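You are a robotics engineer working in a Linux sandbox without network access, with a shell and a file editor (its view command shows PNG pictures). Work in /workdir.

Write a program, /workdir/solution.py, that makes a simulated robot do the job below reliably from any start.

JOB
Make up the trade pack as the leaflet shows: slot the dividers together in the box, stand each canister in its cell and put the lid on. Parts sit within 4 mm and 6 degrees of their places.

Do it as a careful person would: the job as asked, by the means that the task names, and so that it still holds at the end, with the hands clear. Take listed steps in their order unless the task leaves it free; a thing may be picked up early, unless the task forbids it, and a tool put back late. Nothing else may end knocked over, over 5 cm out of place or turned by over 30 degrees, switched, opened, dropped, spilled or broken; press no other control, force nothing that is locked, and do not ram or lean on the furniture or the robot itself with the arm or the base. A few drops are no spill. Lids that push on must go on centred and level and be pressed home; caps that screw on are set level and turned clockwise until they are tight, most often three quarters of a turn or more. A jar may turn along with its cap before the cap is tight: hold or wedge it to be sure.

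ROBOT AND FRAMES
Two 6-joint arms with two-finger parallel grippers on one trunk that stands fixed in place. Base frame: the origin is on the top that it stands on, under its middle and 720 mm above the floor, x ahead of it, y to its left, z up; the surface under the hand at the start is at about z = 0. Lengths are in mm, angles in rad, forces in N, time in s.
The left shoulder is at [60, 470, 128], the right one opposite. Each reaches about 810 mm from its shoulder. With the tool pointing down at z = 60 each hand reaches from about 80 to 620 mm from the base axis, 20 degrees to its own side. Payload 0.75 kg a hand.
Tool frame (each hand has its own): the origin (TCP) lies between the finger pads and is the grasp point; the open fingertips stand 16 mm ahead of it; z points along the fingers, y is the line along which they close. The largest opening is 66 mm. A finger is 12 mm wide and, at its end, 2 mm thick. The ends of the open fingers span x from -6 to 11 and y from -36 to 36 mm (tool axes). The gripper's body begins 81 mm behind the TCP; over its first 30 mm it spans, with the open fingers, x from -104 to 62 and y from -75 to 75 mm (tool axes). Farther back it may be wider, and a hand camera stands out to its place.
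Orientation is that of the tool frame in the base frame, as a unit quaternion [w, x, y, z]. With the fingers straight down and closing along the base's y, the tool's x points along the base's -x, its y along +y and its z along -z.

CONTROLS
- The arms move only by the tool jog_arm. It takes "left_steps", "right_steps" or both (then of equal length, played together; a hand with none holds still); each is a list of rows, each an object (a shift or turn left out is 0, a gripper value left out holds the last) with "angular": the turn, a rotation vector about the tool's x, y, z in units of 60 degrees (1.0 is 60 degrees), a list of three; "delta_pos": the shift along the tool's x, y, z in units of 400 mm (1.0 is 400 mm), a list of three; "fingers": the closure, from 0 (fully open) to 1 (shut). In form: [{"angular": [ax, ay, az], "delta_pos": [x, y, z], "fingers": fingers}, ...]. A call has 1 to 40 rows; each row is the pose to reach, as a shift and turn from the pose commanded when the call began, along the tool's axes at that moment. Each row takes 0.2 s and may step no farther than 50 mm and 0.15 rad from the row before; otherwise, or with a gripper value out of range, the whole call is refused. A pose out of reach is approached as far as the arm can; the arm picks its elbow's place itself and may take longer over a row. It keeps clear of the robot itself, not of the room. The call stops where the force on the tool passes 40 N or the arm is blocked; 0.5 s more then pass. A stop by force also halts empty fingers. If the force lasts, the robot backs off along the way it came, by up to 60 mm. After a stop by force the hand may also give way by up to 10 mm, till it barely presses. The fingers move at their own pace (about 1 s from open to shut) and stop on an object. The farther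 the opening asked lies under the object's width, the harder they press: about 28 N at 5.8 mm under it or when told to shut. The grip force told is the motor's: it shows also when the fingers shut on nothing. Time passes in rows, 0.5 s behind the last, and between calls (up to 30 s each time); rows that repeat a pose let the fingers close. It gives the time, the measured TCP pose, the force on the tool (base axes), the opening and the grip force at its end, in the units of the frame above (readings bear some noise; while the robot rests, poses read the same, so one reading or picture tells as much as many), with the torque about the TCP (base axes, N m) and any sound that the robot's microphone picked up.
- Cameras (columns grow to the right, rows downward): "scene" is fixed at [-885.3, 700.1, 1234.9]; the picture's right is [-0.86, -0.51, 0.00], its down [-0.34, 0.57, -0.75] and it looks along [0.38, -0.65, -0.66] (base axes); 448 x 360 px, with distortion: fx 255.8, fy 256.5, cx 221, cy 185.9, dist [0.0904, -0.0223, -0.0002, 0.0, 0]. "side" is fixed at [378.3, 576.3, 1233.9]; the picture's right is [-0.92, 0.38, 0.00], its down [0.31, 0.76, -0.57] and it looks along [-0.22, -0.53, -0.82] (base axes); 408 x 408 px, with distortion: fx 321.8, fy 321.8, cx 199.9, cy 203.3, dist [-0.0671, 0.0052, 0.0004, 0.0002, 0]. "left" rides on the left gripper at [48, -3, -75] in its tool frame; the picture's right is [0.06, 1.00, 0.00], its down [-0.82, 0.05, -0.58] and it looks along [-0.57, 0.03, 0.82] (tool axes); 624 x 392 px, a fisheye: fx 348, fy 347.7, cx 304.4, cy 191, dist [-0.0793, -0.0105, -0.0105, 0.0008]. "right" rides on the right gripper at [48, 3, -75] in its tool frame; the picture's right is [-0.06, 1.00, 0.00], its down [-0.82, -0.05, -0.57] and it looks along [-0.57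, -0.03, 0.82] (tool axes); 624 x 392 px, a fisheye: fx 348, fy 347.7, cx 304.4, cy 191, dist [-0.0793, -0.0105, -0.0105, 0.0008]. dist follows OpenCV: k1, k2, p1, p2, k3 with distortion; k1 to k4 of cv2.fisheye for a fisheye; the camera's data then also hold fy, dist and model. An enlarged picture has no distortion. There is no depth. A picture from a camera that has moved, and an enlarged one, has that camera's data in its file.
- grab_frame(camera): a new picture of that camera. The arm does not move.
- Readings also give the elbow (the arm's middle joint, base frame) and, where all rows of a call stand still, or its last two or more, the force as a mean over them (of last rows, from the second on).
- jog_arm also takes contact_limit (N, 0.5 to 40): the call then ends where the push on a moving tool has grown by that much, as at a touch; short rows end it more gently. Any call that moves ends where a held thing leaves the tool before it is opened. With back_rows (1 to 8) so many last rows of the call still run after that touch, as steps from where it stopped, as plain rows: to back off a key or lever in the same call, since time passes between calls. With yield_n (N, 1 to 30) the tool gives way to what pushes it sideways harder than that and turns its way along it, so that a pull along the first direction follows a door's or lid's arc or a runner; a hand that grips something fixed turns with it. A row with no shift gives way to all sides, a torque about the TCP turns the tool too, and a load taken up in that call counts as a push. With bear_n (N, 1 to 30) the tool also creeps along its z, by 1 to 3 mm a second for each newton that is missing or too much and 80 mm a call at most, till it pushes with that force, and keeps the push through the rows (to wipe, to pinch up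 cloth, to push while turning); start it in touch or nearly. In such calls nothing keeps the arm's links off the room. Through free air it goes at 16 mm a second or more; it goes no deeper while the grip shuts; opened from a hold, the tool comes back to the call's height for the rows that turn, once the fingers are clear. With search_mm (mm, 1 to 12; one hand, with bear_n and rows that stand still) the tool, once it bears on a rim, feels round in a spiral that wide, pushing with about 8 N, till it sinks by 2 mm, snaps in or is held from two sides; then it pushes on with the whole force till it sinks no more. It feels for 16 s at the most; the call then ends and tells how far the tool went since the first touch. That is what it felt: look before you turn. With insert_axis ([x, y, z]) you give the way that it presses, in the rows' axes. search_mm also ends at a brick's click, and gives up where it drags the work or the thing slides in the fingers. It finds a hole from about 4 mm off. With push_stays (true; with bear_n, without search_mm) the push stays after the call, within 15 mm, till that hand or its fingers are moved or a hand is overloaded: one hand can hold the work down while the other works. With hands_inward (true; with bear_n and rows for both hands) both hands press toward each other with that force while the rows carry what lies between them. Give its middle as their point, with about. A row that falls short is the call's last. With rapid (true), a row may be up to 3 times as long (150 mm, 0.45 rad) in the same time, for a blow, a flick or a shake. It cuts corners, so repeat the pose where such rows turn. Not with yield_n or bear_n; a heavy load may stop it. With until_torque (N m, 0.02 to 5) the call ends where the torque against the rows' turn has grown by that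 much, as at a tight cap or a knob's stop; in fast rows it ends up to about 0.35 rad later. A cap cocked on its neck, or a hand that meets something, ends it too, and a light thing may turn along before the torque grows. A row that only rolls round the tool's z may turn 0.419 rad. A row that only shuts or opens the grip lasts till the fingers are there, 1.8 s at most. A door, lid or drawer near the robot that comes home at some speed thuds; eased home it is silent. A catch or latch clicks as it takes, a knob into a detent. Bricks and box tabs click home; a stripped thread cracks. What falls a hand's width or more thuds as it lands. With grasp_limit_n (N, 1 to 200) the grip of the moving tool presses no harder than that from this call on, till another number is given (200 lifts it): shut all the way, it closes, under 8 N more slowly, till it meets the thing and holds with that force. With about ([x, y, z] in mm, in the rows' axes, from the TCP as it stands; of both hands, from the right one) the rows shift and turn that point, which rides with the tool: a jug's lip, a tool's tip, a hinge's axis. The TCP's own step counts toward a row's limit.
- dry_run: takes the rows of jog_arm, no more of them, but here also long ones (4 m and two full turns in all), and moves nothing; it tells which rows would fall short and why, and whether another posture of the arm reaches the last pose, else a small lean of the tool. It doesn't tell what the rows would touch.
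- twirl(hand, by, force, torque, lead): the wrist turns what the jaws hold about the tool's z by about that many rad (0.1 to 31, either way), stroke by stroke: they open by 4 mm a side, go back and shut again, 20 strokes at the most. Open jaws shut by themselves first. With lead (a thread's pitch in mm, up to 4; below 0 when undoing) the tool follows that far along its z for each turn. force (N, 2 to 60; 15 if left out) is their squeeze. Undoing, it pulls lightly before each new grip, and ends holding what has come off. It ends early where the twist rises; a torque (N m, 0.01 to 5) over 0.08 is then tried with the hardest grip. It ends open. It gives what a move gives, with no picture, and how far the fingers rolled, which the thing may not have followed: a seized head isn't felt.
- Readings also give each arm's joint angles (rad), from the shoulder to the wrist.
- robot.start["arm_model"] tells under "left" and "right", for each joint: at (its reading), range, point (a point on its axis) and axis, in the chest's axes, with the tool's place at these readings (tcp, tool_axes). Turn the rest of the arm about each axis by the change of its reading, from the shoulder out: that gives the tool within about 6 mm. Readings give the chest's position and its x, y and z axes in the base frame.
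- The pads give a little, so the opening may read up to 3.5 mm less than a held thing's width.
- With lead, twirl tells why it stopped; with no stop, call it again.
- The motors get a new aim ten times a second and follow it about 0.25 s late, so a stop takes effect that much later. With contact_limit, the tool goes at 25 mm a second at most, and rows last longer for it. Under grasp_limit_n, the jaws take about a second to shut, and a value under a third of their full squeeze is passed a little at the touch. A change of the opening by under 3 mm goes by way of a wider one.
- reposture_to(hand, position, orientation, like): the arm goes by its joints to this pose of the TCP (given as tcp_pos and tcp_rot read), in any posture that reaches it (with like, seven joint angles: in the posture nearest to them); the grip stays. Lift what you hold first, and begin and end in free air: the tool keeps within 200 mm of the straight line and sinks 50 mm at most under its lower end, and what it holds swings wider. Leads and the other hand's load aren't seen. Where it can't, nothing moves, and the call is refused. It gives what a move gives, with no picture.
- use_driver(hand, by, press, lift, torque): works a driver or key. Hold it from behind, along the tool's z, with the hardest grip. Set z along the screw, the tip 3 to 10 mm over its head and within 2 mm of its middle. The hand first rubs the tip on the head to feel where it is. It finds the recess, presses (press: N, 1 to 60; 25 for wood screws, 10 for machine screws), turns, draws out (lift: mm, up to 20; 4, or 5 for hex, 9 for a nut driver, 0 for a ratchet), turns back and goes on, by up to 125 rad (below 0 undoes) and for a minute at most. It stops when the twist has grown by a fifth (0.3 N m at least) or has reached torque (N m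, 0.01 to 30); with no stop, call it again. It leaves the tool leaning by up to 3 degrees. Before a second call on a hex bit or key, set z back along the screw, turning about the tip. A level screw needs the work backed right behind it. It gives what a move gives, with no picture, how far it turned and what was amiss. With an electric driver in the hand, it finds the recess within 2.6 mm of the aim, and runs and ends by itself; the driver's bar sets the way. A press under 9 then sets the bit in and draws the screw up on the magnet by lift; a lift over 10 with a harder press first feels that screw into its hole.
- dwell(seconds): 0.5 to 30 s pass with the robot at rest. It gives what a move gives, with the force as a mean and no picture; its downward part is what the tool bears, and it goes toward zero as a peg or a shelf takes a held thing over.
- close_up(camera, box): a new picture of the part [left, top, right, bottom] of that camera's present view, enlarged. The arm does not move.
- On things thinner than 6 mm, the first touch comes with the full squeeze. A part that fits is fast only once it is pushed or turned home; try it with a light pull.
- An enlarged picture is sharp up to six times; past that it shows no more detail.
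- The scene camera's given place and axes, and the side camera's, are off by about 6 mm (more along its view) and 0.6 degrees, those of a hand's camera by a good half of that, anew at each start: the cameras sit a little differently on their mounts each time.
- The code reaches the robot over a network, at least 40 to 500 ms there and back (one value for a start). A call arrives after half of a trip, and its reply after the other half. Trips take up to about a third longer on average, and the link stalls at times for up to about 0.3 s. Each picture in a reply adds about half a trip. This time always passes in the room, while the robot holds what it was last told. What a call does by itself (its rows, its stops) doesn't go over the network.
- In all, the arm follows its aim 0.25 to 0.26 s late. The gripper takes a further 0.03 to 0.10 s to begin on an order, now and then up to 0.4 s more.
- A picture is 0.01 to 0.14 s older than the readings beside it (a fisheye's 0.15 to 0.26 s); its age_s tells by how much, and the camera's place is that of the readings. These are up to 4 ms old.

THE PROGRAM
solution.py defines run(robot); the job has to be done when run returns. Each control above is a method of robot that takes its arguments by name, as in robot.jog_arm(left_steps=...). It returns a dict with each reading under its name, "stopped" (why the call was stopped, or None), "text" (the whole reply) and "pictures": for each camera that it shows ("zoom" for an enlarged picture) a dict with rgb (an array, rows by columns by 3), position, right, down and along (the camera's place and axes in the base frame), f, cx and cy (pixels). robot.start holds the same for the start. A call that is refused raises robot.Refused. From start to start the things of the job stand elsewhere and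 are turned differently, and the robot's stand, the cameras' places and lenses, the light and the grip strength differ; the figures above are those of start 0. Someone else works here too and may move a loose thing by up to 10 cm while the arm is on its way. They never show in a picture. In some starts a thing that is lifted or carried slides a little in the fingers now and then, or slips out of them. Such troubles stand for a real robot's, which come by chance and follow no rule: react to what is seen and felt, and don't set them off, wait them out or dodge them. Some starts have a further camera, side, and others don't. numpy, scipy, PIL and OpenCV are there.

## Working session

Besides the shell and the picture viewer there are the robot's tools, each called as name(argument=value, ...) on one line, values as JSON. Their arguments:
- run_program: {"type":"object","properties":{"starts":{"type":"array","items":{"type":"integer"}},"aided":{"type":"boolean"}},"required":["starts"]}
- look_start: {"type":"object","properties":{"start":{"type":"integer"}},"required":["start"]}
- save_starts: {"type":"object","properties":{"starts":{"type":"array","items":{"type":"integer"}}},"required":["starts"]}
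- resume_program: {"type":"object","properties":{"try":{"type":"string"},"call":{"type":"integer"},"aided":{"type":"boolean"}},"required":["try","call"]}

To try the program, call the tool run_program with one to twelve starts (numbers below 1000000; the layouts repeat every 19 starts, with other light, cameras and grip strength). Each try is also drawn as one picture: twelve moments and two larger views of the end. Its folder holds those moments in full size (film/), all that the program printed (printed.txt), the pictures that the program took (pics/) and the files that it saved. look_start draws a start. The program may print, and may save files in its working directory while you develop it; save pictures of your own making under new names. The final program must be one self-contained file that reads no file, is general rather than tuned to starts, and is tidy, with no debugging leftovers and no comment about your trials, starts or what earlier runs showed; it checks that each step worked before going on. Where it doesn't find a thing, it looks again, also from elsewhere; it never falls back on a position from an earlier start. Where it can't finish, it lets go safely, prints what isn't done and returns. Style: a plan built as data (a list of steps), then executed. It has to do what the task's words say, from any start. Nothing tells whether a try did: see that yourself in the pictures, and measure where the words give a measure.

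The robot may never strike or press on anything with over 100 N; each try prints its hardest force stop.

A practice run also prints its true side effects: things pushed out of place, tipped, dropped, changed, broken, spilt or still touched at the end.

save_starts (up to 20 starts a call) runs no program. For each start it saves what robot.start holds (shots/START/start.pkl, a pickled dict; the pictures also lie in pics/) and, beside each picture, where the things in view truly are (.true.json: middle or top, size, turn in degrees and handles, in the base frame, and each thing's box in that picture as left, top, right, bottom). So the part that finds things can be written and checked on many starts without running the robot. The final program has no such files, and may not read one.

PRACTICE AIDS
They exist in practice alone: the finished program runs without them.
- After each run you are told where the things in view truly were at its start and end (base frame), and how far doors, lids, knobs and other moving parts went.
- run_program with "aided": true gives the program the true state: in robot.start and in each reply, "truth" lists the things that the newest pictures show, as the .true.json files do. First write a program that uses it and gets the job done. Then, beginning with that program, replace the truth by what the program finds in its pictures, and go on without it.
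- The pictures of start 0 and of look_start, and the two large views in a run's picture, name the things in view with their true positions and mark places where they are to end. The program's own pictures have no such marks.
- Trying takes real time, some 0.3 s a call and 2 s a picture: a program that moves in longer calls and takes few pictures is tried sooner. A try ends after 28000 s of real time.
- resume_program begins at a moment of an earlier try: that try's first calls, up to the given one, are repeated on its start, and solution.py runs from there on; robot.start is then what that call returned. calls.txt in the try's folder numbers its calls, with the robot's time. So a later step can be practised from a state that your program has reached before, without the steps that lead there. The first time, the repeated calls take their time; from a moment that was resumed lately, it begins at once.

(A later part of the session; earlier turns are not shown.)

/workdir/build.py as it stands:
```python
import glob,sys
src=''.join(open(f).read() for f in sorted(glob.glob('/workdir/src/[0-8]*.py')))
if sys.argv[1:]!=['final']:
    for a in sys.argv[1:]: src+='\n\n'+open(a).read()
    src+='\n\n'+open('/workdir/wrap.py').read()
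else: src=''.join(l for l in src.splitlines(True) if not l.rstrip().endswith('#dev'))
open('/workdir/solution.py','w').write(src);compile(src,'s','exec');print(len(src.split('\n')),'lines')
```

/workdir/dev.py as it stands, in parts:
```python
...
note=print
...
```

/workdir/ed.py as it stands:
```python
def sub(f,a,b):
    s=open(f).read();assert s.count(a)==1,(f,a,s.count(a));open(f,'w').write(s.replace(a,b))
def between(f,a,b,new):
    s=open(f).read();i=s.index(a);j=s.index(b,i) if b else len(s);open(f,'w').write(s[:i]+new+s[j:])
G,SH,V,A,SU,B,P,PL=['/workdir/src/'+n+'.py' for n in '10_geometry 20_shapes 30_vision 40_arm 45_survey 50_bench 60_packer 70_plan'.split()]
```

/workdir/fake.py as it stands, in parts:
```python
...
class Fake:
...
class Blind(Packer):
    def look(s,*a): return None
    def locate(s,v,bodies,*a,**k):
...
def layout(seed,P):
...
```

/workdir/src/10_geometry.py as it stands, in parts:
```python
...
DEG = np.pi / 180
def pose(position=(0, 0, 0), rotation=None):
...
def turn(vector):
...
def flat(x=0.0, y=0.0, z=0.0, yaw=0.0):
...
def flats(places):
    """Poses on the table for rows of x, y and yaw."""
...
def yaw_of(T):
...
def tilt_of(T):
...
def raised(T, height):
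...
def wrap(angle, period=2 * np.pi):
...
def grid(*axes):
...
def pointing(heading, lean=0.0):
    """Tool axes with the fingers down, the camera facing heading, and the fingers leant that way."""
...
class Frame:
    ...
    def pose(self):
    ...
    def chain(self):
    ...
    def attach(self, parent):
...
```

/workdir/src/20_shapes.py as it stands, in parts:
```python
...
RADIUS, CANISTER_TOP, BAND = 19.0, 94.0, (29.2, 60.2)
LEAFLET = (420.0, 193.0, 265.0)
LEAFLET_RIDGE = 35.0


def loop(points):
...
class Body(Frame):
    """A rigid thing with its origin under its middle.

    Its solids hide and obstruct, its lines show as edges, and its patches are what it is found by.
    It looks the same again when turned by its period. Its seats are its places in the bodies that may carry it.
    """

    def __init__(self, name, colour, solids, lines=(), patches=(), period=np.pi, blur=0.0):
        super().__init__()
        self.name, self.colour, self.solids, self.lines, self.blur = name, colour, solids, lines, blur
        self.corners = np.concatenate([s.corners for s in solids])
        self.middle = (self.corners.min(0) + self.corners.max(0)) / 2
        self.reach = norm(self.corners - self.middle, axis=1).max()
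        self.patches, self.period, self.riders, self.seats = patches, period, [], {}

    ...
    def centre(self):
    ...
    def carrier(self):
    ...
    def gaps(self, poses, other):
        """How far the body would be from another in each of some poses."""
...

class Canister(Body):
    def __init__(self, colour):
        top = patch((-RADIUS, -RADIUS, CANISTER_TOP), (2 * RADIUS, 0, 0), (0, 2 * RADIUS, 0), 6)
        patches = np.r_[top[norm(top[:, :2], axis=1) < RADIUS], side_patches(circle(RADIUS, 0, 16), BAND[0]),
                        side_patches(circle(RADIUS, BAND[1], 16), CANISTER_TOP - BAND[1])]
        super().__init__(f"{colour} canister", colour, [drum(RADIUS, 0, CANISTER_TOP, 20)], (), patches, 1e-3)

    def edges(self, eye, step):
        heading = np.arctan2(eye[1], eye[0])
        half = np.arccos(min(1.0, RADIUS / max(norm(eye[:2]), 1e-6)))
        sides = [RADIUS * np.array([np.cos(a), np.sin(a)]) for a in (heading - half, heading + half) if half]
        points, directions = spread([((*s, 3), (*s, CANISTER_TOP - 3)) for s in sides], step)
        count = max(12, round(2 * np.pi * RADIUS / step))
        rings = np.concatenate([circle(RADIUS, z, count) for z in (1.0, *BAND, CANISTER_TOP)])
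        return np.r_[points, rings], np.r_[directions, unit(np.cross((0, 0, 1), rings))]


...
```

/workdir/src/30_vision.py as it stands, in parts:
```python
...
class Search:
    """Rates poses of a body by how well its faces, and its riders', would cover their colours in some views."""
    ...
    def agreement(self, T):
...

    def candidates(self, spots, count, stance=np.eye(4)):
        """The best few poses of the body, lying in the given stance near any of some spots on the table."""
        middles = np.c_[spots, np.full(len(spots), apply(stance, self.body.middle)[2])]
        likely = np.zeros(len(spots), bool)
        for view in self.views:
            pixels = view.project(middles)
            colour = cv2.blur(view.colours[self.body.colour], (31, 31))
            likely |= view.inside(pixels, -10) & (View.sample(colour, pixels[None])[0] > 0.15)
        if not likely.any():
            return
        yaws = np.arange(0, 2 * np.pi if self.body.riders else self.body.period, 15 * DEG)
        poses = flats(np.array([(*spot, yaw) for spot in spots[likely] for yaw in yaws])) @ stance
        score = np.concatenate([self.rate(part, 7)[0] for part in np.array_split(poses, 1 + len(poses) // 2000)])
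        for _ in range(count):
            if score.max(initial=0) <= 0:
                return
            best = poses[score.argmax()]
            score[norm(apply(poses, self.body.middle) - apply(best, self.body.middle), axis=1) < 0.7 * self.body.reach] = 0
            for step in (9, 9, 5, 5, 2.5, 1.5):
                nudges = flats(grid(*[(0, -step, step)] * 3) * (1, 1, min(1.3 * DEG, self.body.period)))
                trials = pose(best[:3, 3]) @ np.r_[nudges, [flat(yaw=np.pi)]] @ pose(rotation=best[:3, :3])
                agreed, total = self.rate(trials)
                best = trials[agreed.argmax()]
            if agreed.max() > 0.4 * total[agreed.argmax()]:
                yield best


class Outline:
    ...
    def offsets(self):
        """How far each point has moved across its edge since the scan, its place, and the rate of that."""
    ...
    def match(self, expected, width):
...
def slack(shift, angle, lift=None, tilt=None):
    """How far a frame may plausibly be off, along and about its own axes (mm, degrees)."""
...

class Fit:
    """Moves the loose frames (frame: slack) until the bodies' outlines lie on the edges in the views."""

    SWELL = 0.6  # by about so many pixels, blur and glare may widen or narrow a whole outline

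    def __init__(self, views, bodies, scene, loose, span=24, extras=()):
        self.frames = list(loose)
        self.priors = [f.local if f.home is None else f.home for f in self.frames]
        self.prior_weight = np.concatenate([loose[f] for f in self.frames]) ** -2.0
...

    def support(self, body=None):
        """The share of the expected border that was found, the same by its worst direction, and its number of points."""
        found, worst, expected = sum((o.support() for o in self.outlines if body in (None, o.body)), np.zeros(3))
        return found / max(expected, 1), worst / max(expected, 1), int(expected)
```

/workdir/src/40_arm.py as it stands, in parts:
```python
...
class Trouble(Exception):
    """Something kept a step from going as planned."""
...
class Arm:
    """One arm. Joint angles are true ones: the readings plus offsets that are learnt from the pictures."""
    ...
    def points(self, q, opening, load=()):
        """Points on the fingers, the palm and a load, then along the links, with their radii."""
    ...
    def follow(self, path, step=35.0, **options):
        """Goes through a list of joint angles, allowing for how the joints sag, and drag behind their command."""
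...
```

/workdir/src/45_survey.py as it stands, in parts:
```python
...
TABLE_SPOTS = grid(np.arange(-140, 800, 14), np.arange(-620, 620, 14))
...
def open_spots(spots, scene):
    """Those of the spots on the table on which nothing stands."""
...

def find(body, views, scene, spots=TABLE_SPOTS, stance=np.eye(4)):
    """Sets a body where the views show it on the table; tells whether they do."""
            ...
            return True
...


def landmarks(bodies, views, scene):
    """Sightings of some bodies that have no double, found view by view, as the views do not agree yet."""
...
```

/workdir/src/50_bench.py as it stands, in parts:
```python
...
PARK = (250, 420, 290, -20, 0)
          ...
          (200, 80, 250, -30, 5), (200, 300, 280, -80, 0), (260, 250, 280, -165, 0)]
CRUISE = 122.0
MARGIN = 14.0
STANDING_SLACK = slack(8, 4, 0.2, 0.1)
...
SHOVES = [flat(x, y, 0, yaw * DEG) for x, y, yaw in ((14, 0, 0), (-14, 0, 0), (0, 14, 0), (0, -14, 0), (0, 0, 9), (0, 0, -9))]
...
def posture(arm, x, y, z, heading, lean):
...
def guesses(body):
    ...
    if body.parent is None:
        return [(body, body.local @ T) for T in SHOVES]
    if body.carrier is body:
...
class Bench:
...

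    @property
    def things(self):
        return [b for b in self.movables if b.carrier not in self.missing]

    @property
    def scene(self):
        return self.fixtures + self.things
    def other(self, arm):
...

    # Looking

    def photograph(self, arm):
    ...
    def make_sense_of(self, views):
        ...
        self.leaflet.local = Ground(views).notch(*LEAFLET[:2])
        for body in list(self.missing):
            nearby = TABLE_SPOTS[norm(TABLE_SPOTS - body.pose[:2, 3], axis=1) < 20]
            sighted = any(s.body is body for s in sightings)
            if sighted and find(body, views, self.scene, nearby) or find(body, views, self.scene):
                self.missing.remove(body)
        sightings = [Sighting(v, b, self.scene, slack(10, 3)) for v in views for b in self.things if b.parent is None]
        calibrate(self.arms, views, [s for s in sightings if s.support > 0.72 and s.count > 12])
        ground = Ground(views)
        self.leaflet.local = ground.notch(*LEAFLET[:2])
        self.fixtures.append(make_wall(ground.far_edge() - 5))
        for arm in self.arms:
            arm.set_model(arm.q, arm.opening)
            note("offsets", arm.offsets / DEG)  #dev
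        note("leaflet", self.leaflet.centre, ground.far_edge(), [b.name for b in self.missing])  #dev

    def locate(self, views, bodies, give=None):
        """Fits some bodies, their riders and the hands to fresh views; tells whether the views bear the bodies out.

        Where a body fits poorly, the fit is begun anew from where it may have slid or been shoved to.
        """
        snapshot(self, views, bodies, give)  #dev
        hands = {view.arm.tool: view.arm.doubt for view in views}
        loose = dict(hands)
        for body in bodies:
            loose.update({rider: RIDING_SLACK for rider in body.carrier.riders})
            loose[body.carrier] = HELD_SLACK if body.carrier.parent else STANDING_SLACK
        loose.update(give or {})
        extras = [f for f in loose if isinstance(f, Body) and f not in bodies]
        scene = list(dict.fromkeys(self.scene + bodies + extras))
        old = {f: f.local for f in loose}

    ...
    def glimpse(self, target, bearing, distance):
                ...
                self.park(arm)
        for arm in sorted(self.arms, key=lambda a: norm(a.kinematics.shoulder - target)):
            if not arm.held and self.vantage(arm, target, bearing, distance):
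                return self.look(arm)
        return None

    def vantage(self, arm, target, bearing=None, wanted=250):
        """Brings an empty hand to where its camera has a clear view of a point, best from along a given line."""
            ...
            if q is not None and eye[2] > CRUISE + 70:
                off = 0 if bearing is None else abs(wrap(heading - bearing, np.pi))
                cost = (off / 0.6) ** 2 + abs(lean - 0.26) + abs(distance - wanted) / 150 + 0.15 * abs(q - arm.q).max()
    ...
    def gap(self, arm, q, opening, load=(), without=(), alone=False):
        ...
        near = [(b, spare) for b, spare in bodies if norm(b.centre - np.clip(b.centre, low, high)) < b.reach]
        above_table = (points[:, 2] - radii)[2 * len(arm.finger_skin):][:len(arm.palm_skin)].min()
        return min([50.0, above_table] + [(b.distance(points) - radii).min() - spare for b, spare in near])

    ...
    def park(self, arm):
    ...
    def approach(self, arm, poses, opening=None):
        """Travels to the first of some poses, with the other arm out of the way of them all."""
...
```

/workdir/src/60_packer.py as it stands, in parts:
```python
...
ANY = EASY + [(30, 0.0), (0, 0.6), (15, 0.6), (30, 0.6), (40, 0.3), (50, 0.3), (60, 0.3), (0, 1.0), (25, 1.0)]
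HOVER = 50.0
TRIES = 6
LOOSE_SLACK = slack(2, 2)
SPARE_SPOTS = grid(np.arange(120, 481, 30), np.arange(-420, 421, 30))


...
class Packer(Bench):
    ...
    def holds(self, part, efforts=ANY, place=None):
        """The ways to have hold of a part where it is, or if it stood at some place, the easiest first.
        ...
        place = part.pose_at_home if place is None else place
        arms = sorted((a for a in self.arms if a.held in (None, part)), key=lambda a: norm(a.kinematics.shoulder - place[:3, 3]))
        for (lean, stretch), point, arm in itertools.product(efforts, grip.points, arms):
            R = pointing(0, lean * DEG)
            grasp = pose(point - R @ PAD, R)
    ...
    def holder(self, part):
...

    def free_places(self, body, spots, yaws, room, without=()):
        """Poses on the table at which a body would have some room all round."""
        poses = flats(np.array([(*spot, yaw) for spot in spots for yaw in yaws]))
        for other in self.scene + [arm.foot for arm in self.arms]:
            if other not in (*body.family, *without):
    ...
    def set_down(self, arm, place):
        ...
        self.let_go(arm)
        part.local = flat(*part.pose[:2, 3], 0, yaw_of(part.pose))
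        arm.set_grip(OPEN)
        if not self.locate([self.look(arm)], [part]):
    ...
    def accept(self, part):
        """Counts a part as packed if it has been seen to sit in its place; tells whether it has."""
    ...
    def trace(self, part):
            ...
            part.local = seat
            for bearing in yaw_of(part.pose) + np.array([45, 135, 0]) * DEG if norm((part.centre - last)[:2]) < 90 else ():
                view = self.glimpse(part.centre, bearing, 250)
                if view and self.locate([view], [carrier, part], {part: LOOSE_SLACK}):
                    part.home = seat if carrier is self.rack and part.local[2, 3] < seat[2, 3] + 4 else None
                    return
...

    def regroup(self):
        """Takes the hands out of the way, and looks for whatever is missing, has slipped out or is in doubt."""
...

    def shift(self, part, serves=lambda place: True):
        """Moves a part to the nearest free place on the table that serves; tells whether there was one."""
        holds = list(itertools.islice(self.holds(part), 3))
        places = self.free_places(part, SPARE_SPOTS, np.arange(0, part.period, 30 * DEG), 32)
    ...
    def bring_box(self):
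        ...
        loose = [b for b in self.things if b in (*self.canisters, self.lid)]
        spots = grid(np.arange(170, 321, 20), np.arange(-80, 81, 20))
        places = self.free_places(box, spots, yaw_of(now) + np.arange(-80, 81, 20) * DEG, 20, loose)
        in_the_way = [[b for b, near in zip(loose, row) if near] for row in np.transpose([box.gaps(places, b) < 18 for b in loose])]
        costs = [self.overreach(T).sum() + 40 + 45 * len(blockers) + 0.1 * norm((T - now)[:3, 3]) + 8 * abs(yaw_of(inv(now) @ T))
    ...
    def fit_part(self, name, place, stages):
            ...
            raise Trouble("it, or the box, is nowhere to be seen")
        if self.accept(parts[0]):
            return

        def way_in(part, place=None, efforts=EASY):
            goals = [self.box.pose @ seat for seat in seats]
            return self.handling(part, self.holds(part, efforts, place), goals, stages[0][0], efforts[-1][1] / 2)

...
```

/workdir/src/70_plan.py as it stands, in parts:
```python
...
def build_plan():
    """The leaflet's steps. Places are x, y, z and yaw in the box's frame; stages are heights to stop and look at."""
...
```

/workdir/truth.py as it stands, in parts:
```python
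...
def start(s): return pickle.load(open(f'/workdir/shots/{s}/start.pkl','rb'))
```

```bash
cd /workdir && export OMP_NUM_THREADS=1 OPENBLAS_NUM_THREADS=1; cp -r src v/src_014; cat > e5.py <<'EOF'
from ed import *
# stances
sub(SH,'''    def __init__(self, name, colour, solids,''','''    stances = [np.eye(4)]

    def __init__(self, name, colour, solids,''')
sub(SH,'''    It looks the same again when turned by its period. Its seats are its places in the bodies that may carry it.
''','''    It looks the same again when turned by its period. Its stances are the ways it can rest on the table,
    and its seats are its places in the bodies that may carry it.
''')
sub(SH,'''class Canister(Body):
''','''class Canister(Body):
    stances = [np.eye(4), pose((-CANISTER_TOP / 2, 0, RADIUS), turn((0, np.pi / 2, 0)))]

''')
sub(V,'''        yaws = np.arange(0, 2 * np.pi if self.body.riders else self.body.period, 15 * DEG)
''','''        period = 2 * np.pi if self.body.riders or tilt_of(stance) else self.body.period
        yaws = np.arange(0, period, 15 * DEG)
''')
sub(V,'min(1.3 * DEG, self.body.period)','min(1.3 * DEG, period)')
sub(V,'''    def support(self, body=None):''','''    def closeness(self):
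        """How well all edges, the inner ones too, lie on edges in the views (0 to 1)."""
        weights = [o.match(o.offsets()[0], 1.5)[1] for o in self.outlines]
        return np.concatenate(weights).mean() if weights else 0.0

    def support(self, body=None):''')
between(SU,'def find(','def landmarks(','''def settled(T, stance):
    """The pose near T in which a body rests on the table in this stance."""
    place = T @ inv(stance)
    return flat(*place[:2, 3], 0, yaw_of(place)) @ stance


def find(body, views, scene, spots=TABLE_SPOTS, stances=(np.eye(4),)):
    """Sets a body where the views show it on the table; tells whether they do."""
    scene = [b for b in scene if b not in body.family]
    before, search, finds = body.local, Search(views, body, scene), []
    for stance in stances:
        last = [before] if abs(tilt_of(before) - tilt_of(stance)) < 0.1 else []
        for body.local in itertools.chain(search.candidates(open_spots(spots, scene), 4, stance), last):
            fit = Fit(views, body.family, scene + body.family, {body: level(slack(15, 6, 3, 1), stance)}, span=14)
            (support, worst, count), agreement = fit.support(), search.agreement(body.pose)
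            note("find", body.name, body.centre, support, worst, count, agreement, fit.closeness())  #dev
            if support > 0.5 and worst > 0.3 and count > 15 and agreement > min(0.5, 1.15 - support):
                finds.append((support + agreement, settled(body.local, stance)))
                break
    body.local = max(finds, key=lambda found: found[0])[1] if finds else before
    return bool(finds)


''')
sub(V,'''class Fit:''','''def level(give, T):
    """A slack that is given along the table's axes, along those of a pose."""
    return np.sqrt(give.reshape(2, 3) ** 2 @ T[:3, :3] ** 2).ravel()


class Fit:''')
sub(B,'else STANDING_SLACK','else level(STANDING_SLACK, body.carrier.pose)')
sub(B,'[(body, body.local @ T) for T in SHOVES]','[(body, pose(body.centre) @ T @ pose(-body.centre) @ body.local) for T in SHOVES]')
between(B,'''        for body in list(self.missing):
            if find(body, [view], self.scene):''','''    def vantage(''','''        for body in list(self.missing):
            if find(body, [view], self.scene):
                self.missing.remove(body)

    def miss(self, body):
        if body not in self.missing:
            self.missing.append(body)

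    def seek(self):
        """Looks for the missing things from two sides, first where they last were, then all over the table."""
        for body in list(self.missing):
            last = np.r_[body.centre[:2], 40.0]
            for target in [last, *sorted(SEARCH_STOPS, key=lambda stop: norm(stop - last))]:
                views = []
                for view in self.glimpses(target, (np.pi / 4, -np.pi / 4), 390):
                    view.attach(None)
                    views.append(view)
                if find(body, views, self.scene, stances=body.stances):
                    self.missing.remove(body)
                    break

    def glimpses(self, target, bearings, distance):
        """Views of a point from along some lines in turn, by whichever empty hand can get them."""
        for bearing in bearings:
            for arm in sorted(self.arms, key=lambda a: norm(a.kinematics.shoulder - target)):
                if not arm.held and self.park(self.other(arm)) | True and self.vantage(arm, target, bearing, distance):
                    yield self.look(arm)
                    break

''')
sub(B,'''            for arm in sorted(self.arms, key=lambda a: norm(a.kinematics.shoulder - target)):
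                if not arm.held and self.park(self.other(arm)) | True and self.vantage(arm, target, bearing, distance):
''','''            for arm in self.free_arms(target):
                self.park(self.other(arm))
                if self.vantage(arm, target, bearing, distance):
''')
sub(B,'''    # Looking
''','''    def free_arms(self, point, part=None):
        """The arms that hold nothing, or just this part, the one nearer to a point first."""
        return sorted((a for a in self.arms if a.held in (None, part)), key=lambda a: norm(a.kinematics.shoulder - point))

    # Looking
''')
sub(B,'''CRUISE = 122.0''','''SEARCH_STOPS = grid((50, 250, 450), (-400, -150, 150, 400), [40])
CRUISE = 122.0''')
sub(B,'''def vantage(self, arm, target, bearing=None, wanted=250)''','''def vantage(self, arm, target, bearing, wanted=250)''')
sub(B,'''off = 0 if bearing is None else abs(wrap(heading - bearing, np.pi))''','''off = abs(wrap(heading - bearing, np.pi))''')
sub(B,'''        above_table = (points[:, 2] - radii)[2 * len(arm.finger_skin):][:len(arm.palm_skin)].min()
''','''        above_table = points[:2 * len(arm.finger_skin) + len(arm.palm_skin), 2].min()
''')
between(P,'''        arms = sorted((a for a in self.arms if a.held in''','''            R = pointing(0, lean''','''        points, efforts = (grip.points, efforts) if tilt_of(place) < 1 else ([FALLEN_POINT], FALLEN)
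        for (lean, stretch), point, arm in itertools.product(efforts, points, self.free_arms(place[:3, 3], part)):
''')
sub(P,'''HOVER = 50.0
''','''FALLEN = [(lean, stretch) for stretch in (0.0, 0.8) for lean in (60, 75, 45, -45, -60, 90)]
FALLEN_POINT = (0, 0, 72)
HOVER = 50.0
''')
between(P,'''            for bearing in yaw_of(part.pose) + np.array([45''','''                    part.home = seat if''','''            if norm((part.centre - last)[:2]) > 90:
                continue
            for view in self.glimpses(part.centre, yaw_of(part.pose) + np.array([45, 135, 0]) * DEG, 250):
                if self.locate([view], [carrier, part], {part: LOOSE_SLACK}):
''')
sub(P,'''    def regroup(self):''','''    def stand_up(self, canister):
        """Tells a fallen canister's top from its foot by where its band lies, and stands it on the table."""
        lying, fits = canister.stances[1], []
        ways = canister.local, canister.local @ inv(lying) @ flat(yaw=np.pi) @ lying
        for view in self.glimpses(canister.centre, [yaw_of(canister.pose @ inv(lying)) + np.pi / 2], 250):
            for canister.local in ways:
                fit = Fit([view], [canister], self.scene, {canister: level(slack(8, 5, 3, 1), lying)})
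                fits.append((fit.closeness(), settled(canister.local, lying)))
        note("ends", [f[0] for f in fits])  #dev
        canister.local = max(fits, key=lambda fit: fit[0], default=(0, ways[0]))[1]
        if not (fits and self.shift(canister)):
            raise Trouble("it has fallen over where no hand can stand it up")

    def regroup(self):''')
sub(P,'''        if self.accept(parts[0]):
            return
''','''        if self.accept(parts[0]):
            return
        for part in parts:
            if part.parent is None and tilt_of(part.pose) > 1:
                self.stand_up(part)
''')
sub(P,'list(itertools.islice(self.holds(part), 3))','list(itertools.islice(self.holds(part), 4))')
EOF
python3 e5.py && cat > fake2.py <<'EOF'
# offline planner test with upsets: box moved while the long divider is held; one canister lying
from fake import *
for seed in map(int,sys.argv[1:]):
    R=Fake(start(seed%19));P=R.P=Blind(R);layout(seed,P);N=[];dev.note=lambda *a:N.append(a);t=time.time();rng=np.random.default_rng(seed)
    for a in P.arms: a.follow([posture(a,*PARK)])
    def free(b,T): return all(b.gaps(T[None],o)[0]>12 for o in P.scene+[a.foot for a in P.arms] if o not in b.family and not P.holder(o))
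    c=P.canisters[seed%6]
    for _ in range(50):
        T=flat(*c.pose[:2,3]+rng.normal(0,20,2),0,rng.uniform(0,7))@c.stances[1]
        if free(c,T): c.local=T;break
    P.stand_up=lambda c:P.shift(c) or (_ for _ in ()).throw(Trouble('cannot stand up'))
    ins=P.insert
    def once(arm,stages):
        P.insert=ins;part=arm.held;P.approach(arm,[raised(P.box.pose@part.seats[P.box],76)@inv(part.local)])
        for _ in range(80):
            a=rng.uniform(0,7);T=pose(rng.uniform(60,100)*np.array([np.cos(a),np.sin(a),0]))@P.box.local
            if free(P.box,T): P.box.local=T;break
        raise Trouble('moved')
    P.insert=once
    import io,contextlib
    with contextlib.redirect_stdout(io.StringIO()): left=list(itertools.dropwhile(P.carry_out,build_plan()[1:]))
    print(seed,'FAIL '+left[0].words if left else 'ok',{str(n[1]) for n in N if n[0]=='TROUBLE'}-{'moved'} or '',f'{time.time()-t:.0f}s',P.box.pose[:2,3].round(),' '.join(f'{n[1][:2]}{n[2][0].upper()}{round(n[5]) or ""}' for n in N if n[0]=='== pick'),flush=True)
EOF
(timeout 560 python3 fake2.py 0 2 4 6 8 10 12 14 16 18 > v/f1.txt 2>&1 & timeout 560 python3 fake2.py 1 3 5 7 9 11 13 15 17 > v/f2.txt 2>&1; wait); cat v/f1.txt v/f2.txt
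```

```text
0 ok  18s [201. -55.] boL loL shL10 shL yeR yeR reR60 reR reR blR blR10 liL10
2 ok  18s [170. -20.] boR loL boR shL shL yeR yeR reR reR blR60 blR blR30 blR liR
4 ok  18s [244. -53.] loL shL shL yeL60 yeR yeR reR reR blR blL20 liR
6 ok  22s [251.  47.] boL loL shL shL yeL yeL reR60 reL reR20 blL10 blR liR10
8 ok  28s [235.  66.] blR boL loL shL shL yeL20 yeR10 reL reR10 blR60 blL10 blR10 liR liL20
10 FAIL first yellow canister in its cell {'cannot stand up'} 46s [259. -83.] loL shL10 shL10
12 ok  18s [322.   2.] loL shL shL yeR yeR10 reR90 reR reR20 blR blR10 liR
14 FAIL first blue canister in its cell {'cannot stand up'} 23s [249. -40.] boR loL boR shL shL yeR yeR reR reR
16 ok  20s [145.  55.] boL loL shL shL yeR60 yeR10 yeR reL10 reR blR blR10 liR
18 FAIL first red canister in its cell {'cannot stand up'} 21s [211.   0.] loL boR30 shL shL yeL yeL
1 ok  92s [147. 127.] boR loL shL shL yeL yeR20 reR60 reL reR10 blR20 blR blL20 liR30 liL20
3 ok  15s [147. -41.] loL shL shL yeR yeR reR reR blR60 blR blR liR
5 ok  17s [159.  35.] loL shL shL yeR60 yeR yeR reL reR10 blR10 blR liR
7 ok  35s [251.  56.] loL shL shL yeR10 yeR20 reR60 reL reR blR blR60 blL10 liR10
9 ok  18s [230.  -0.] boL loL boR shL shL yeR yeR reR reR blR60 blL blL10 liR
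11 ok  17s [308.  31.] boL loL shL shL yeR60 yeR20 yeR10 reL reR blL blR10 liR20
13 ok  21s [250.  -0.] blL boL loL shL shL yeL yeR reR60 reR10 reR blR blR liR
15 FAIL first blue canister in its cell {'cannot stand up'} 21s [216.  95.] boL loL shL shL yeL yeR20 reL reR10
17 ok  16s [251.  63.] boL loL shL shL yeR60 yeL yeR10 reR10 reR20 blL blR liR20
```

```bash
cd /workdir && export OMP_NUM_THREADS=1 OPENBLAS_NUM_THREADS=1; cat > t21.py <<'EOF'
from fake import *
for seed in map(int,sys.argv[1:]):
    R=Fake(start(seed%19));P=R.P=Blind(R);layout(seed%19,P);dev.note=lambda *a:None;rng=np.random.default_rng(seed)
    for a in P.arms: a.follow([posture(a,*PARK)])
    def free(b,T): return all(b.gaps(T[None],o)[0]>12 for o in P.scene+[a.foot for a in P.arms] if o not in b.family and not P.holder(o))
    c=P.canisters[seed%6]
    for _ in range(50):
        T=flat(*c.pose[:2,3]+rng.normal(0,20,2),0,rng.uniform(0,7))@c.stances[1]
        if free(c,T): c.local=T;break
    H=list(P.holds(c));a=P.free_arms(c.centre)[0];d=(c.centre-a.kinematics.shoulder)[:2];rel=wrap(np.arctan2(T[1,2],T[0,2])-np.arctan2(d[1],d[0]))/DEG
    t=time.time()
    try: ok=P.shift(c)
    except Trouble as e: ok=str(e)
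    if ok is not True: print(seed,ok,'reach',round(norm(d)),'axis',round(rel),[(h.arm.side[0],round(np.degrees(np.arctan2(h.grasp[0,2],-h.grasp[2,2])))) for h in H],round(time.time()-t))
EOF
(python3 t21.py $(seq 0 2 58) > v/f1.txt 2>&1 & python3 t21.py $(seq 1 2 59) > v/f2.txt 2>&1; wait); cat v/f1.txt v/f2.txt
```

```text
8 False reach 374 axis 95 [] 2
12 False reach 450 axis 24 [] 2
14 False reach 476 axis -63 [] 2
18 False reach 554 axis -28 [] 2
24 False reach 348 axis -63 [] 1
26 False reach 493 axis -12 [] 2
30 False reach 302 axis -85 [] 2
32 False reach 572 axis -154 [] 2
34 False reach 485 axis 54 [] 3
38 False reach 607 axis -16 [] 3
44 False reach 356 axis 67 [] 2
46 False reach 433 axis -5 [] 2
58 False reach 402 axis -5 [] 3
7 False reach 392 axis -89 [] 2
15 False reach 415 axis 174 [] 2
19 False reach 410 axis -112 [] 2
21 False reach 528 axis 12 [] 3
25 False reach 448 axis 36 [] 2
27 False reach 506 axis 113 [] 3
29 False reach 434 axis -75 [] 2
41 False reach 432 axis -6 [] 2
45 False reach 288 axis -119 [] 2
49 False reach 475 axis -123 [] 2
59 False reach 189 axis -78 [] 2
```

```bash
cd /workdir && export OMP_NUM_THREADS=1 OPENBLAS_NUM_THREADS=1; cat > e6.py <<'EOF'
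from ed import *
sub(SU,'''    place = T @ inv(stance)
    return flat(*place[:2, 3], 0, yaw_of(place)) @ stance
''','''    return flat(*T[:2, 3], stance[2, 3], yaw_of(T @ inv(stance))) @ pose(rotation=stance[:3, :3])
''')
sub(SU,'stances=(np.eye(4),)','stances=(UPRIGHT,)')
sub(SU,'last = [before] if abs','last = [settled(before, stance)] if abs')
sub(V,'stance=np.eye(4)','stance=UPRIGHT')
sub(V,'or tilt_of(stance) else','or stance is LYING else')
sub(SH,'''    stances = [np.eye(4)]
''','''    stances = (UPRIGHT,)
''')
sub(SH,'''[np.eye(4), pose((-CANISTER_TOP / 2, 0, RADIUS), turn((0, np.pi / 2, 0)))]''','(UPRIGHT, LYING)')
sub(SH,'''LEAFLET_RIDGE = 35.0
''','''LEAFLET_RIDGE = 35.0
UPRIGHT, LYING = pose(), pose((-CANISTER_TOP / 2, 0, RADIUS), turn((0, np.pi / 2, 0)))
''')
between(P,'FALLEN = ','HOVER = ','''TO_STAND_UP = [(lean, stretch) for stretch in (0.0, 0.8) for lean in (60, 75, 45, 90, -45)]
TO_TURN_ROUND = [(lean, stretch) for stretch in (0.0, 1.0) for lean in (-90, -75, 105, -105, -60, 120, -120, 135, -135)]
LYING_GRIP = (0, 0, 72)
''')
sub(P,'''        points, efforts = (grip.points, efforts) if tilt_of(place) < 1 else ([FALLEN_POINT], FALLEN)
''','''        points = grip.points if tilt_of(place) < 1 else [LYING_GRIP]
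''')
sub(P,'''    def free_places(self, body, spots, yaws, room, without=()):
        """Poses on the table at which a body would have some room all round."""
        poses = flats(np.array([(*spot, yaw) for spot in spots for yaw in yaws]))
''','''    def free_places(self, body, poses, room, without=()):
        """Those of some poses in which a body would have some room all round."""
''')
sub(P,'''SPARE_SPOTS = grid(np.arange(120, 481, 30), np.arange(-420, 421, 30))
''','''SPARE_AREA = np.arange(120, 481, 30), np.arange(-420, 421, 30)
WORK_AREA = np.arange(170, 321, 20), np.arange(-80, 81, 20)
''')
sub(P,'''        spots = grid(np.arange(170, 321, 20), np.arange(-80, 81, 20))
        places = self.free_places(box, spots, yaw_of(now) + np.arange(-80, 81, 20) * DEG, 20, loose)
''','''        places = self.free_places(box, flats(grid(*WORK_AREA, yaw_of(now) + np.arange(-80, 81, 20) * DEG)), 20, loose)
''')
sub(P,'serves=lambda place: True):','serves=lambda place: True, efforts=ANY, stance=UPRIGHT):')
sub(P,'''islice(self.holds(part), 4))
        places = self.free_places(part, SPARE_SPOTS, np.arange(0, part.period, 30 * DEG), 32)
''','''islice(self.holds(part, efforts), 4))
        yaws = np.arange(0, part.period, 30 * DEG) if stance is UPRIGHT else np.arange(0, 360, 60) * DEG
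        places = self.free_places(part, flats(grid(*SPARE_AREA, yaws)) @ stance, 32)
''')
sub(P,'''        part.local = flat(*part.pose[:2, 3], 0, yaw_of(part.pose))
''','''        part.local = pose((*part.pose[:2, 3], place[2, 3]), place[:3, :3])
''')
between(P,'''        lying, fits = canister''','''    def regroup(''','''        ways, fits = (canister.local, canister.local @ pose((0, 0, CANISTER_TOP), turn((np.pi, 0, 0)))), []
        for view in self.glimpses(canister.centre, [yaw_of(canister.pose @ inv(LYING)) + np.pi / 2], 250):
            for canister.local in ways:
                fit = Fit([view], [canister], self.scene, {canister: level(slack(8, 5, 3, 1), canister.pose)})
                fits.append((fit.closeness(), settled(canister.local, LYING)))
        note("ends", [f[0] for f in fits])  #dev
        canister.local = max(fits, key=lambda fit: fit[0], default=(0, ways[0]))[1]

        def handy(place):
            return any(self.holds(canister, TO_STAND_UP, place))

        if not ((handy(None) or self.shift(canister, handy, TO_TURN_ROUND, LYING)) and self.shift(canister, efforts=TO_STAND_UP)):
            raise Trouble("it has fallen over where no hand can stand it up")

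''')
EOF
python3 e6.py; sed -i 's/    try: ok=P.shift(c)/    P.glimpses=lambda *a:[]\n    try: ok=P.stand_up(c) is None/; s/H=list(P.holds(c))/H=list(P.holds(c,TO_TURN_ROUND))/; s/if ok is not True:/if ok is not True or time.time()-t>20:/' t21.py
(timeout 560 python3 t21.py $(seq 0 2 58) > v/f1.txt 2>&1 & timeout 560 python3 t21.py $(seq 1 2 59) > v/f2.txt 2>&1; wait); cat v/f1.txt v/f2.txt | cut -c1-150
```

```text
18 it has fallen over where no hand can stand it up reach 554 axis -28 [] 6
26 True reach 493 axis -12 [('r', -105), ('r', -105)] 26
44 it has fallen over where no hand can stand it up reach 356 axis 67 [] 4
46 it has fallen over where no hand can stand it up reach 433 axis -5 [] 5
58 it has fallen over where no hand can stand it up reach 402 axis -5 [] 6
7 it has fallen over where no hand can stand it up reach 392 axis -89 [] 6
19 it has fallen over where no hand can stand it up reach 410 axis -112 [] 6
21 it has fallen over where no hand can stand it up reach 528 axis 12 [] 6
41 it has fallen over where no hand can stand it up reach 432 axis -6 [] 5
```

```bash
cd /workdir && export OMP_NUM_THREADS=1 OPENBLAS_NUM_THREADS=1; (python3 sim.py 95 96 97 98 99 > v/f1.txt 2>&1 & python3 sim.py 100 101 102 103 104 > v/f2.txt 2>&1; wait); cat v/f1.txt v/f2.txt | cut -c1-170
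```

```text
95 15 [] box 1,2|rac 1,3|lon 1,3|sho 1,3|sho 1,3|red 2,2|red 3,2|blu 2,1|blu 3,3|yel 2,1|yel 3,2|lid 2,3
96 15 [] box 4,4|rac 2,4|lon 2,4|sho 2,4|sho 2,3|red 3,2|red 5,3|blu 5,2|blu 6,3|yel 4,2|yel 3,3|lid 6,4
97 12 [] box -6,1|rac -7,2|lon -7,2|sho -7,2|sho -7,2|red -5,0|red -5,0|blu -5,0|blu -2,2|yel -4,1|yel -4,-0|lid -4,-0
98 14 [] box -2,2|rac -1,2|lon -1,3|sho -1,2|sho -1,3|red -2,1|red -4,3|blu -4,3|blu -4,1|yel -3,1|yel -2,2|lid -4,0
99 14 [] box -5,2|rac -6,2|lon -6,1|sho -6,2|sho -6,1|red -6,0|red -5,-1|blu -5,1|blu -4,1|yel -5,2|yel -5,0|lid -4,1
100 14 [] box 3,-0|rac 6,-1|lon 5,-1|sho 6,-1|sho 5,-1|red 4,-0|red 2,-3|blu 1,-0|blu 2,-0|yel 3,-1|yel 3,-2|lid 4,-4
101 18 [] box 4,2|rac 3,3|lon 3,3|sho 3,3|sho 3,3|red 5,1|red 4,1|blu 5,1|blu 5,1|yel 3,1|yel 4,2|lid 6,2
102 13 [] box 2,-2|rac 5,-3|lon 5,-3|sho 5,-3|sho 6,-2|red -1,-1|red 0,-2|blu -1,-2|blu 0,-7|yel -4,-4|yel -3,-1|lid -1,-4
103 15 [] box 8,5|rac 8,6|lon 8,6|sho 8,6|sho 8,6|red 7,3|red 6,3|blu 8,4|blu 10,1|yel 8,3|yel 9,3|lid 7,2
104 12 [] box 2,-2|rac 4,-2|lon 4,-2|sho 4,-2|sho 3,-1|red -0,-3|red -1,-3|blu 3,-3|blu 3,-3|yel 1,-2|yel -0,-2|lid 1,-5
```

```bash
cd /workdir && cat > e7.py <<'EOF'
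from ed import *
sub(P,'''        for part in parts:
            if part.parent is None and tilt_of(part.pose) > 1:
                self.stand_up(part)
''','''        if all(p.fallen for p in parts):
            self.stand_up(parts[0])
        parts = [p for p in parts if not p.fallen]
''')
sub(SH,'''    @property
    def carrier(self):''','''    @property
    def fallen(self):
        return self.parent is None and tilt_of(self.local) > 1

    @property
    def carrier(self):''')
EOF
python3 e7.py; cat > inject.py <<'EOF'
# practice only: drops parts on purpose to exercise the recovery. (name, jog index after the grip, share of its rows)
_SCEN = {158: [('yellow', 0, .9), ('red', 1, .5), ('lid', 0, .9)], 436: [('box', 0, .9), ('yellow', 1, .15), ('blue', 1, .4)],
         249: [('yellow', 2, .9), ('red', 3, .9), ('lid', 1, .3)], 212: [('long', 0, .3), ('yellow', 1, .25), ('lid', 3, .9)],
         282: [('long', 0, .9)], 218: [('short', 3, .9), ('red', 1, .6)], 292: [('blue', 1, .2), ('lid', 1, .95)], 264: [('yellow', 1, .95)]}
_jog, _count = Arm.jog, {}
def _faulty(self, poses, **options):
    scen = _SCEN.get(round([t for t in self.robot.start['truth'] if t['name'] == 'trade box'][0]['centre'][0]), [])
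    n = _count[self] = _count.get(self, -1) + 1 if self.held else -1
    if self.held and scen and self.held.name.startswith(scen[0][0]) and n == scen[0][1]:
        k = max(1, int((len(poses) - 2) * scen.pop(0)[2] + .5)); part, self.held = self.held, None
        _jog(self, poses[:k]); note('INJECT', part.name, part.centre)
        self.grip = self.opening + 9; _jog(self, (poses + poses[-1:] * 3)[k:k + 3]); self.grip = 0.0
        _jog(self, [raised(self.command, 1)]); self.held = part
        return _jog(self, [self.command])
    return _jog(self, poses, **options)
Arm.jog = _faulty
EOF
python3 build.py inject.py
```

```text
1815 lines
```

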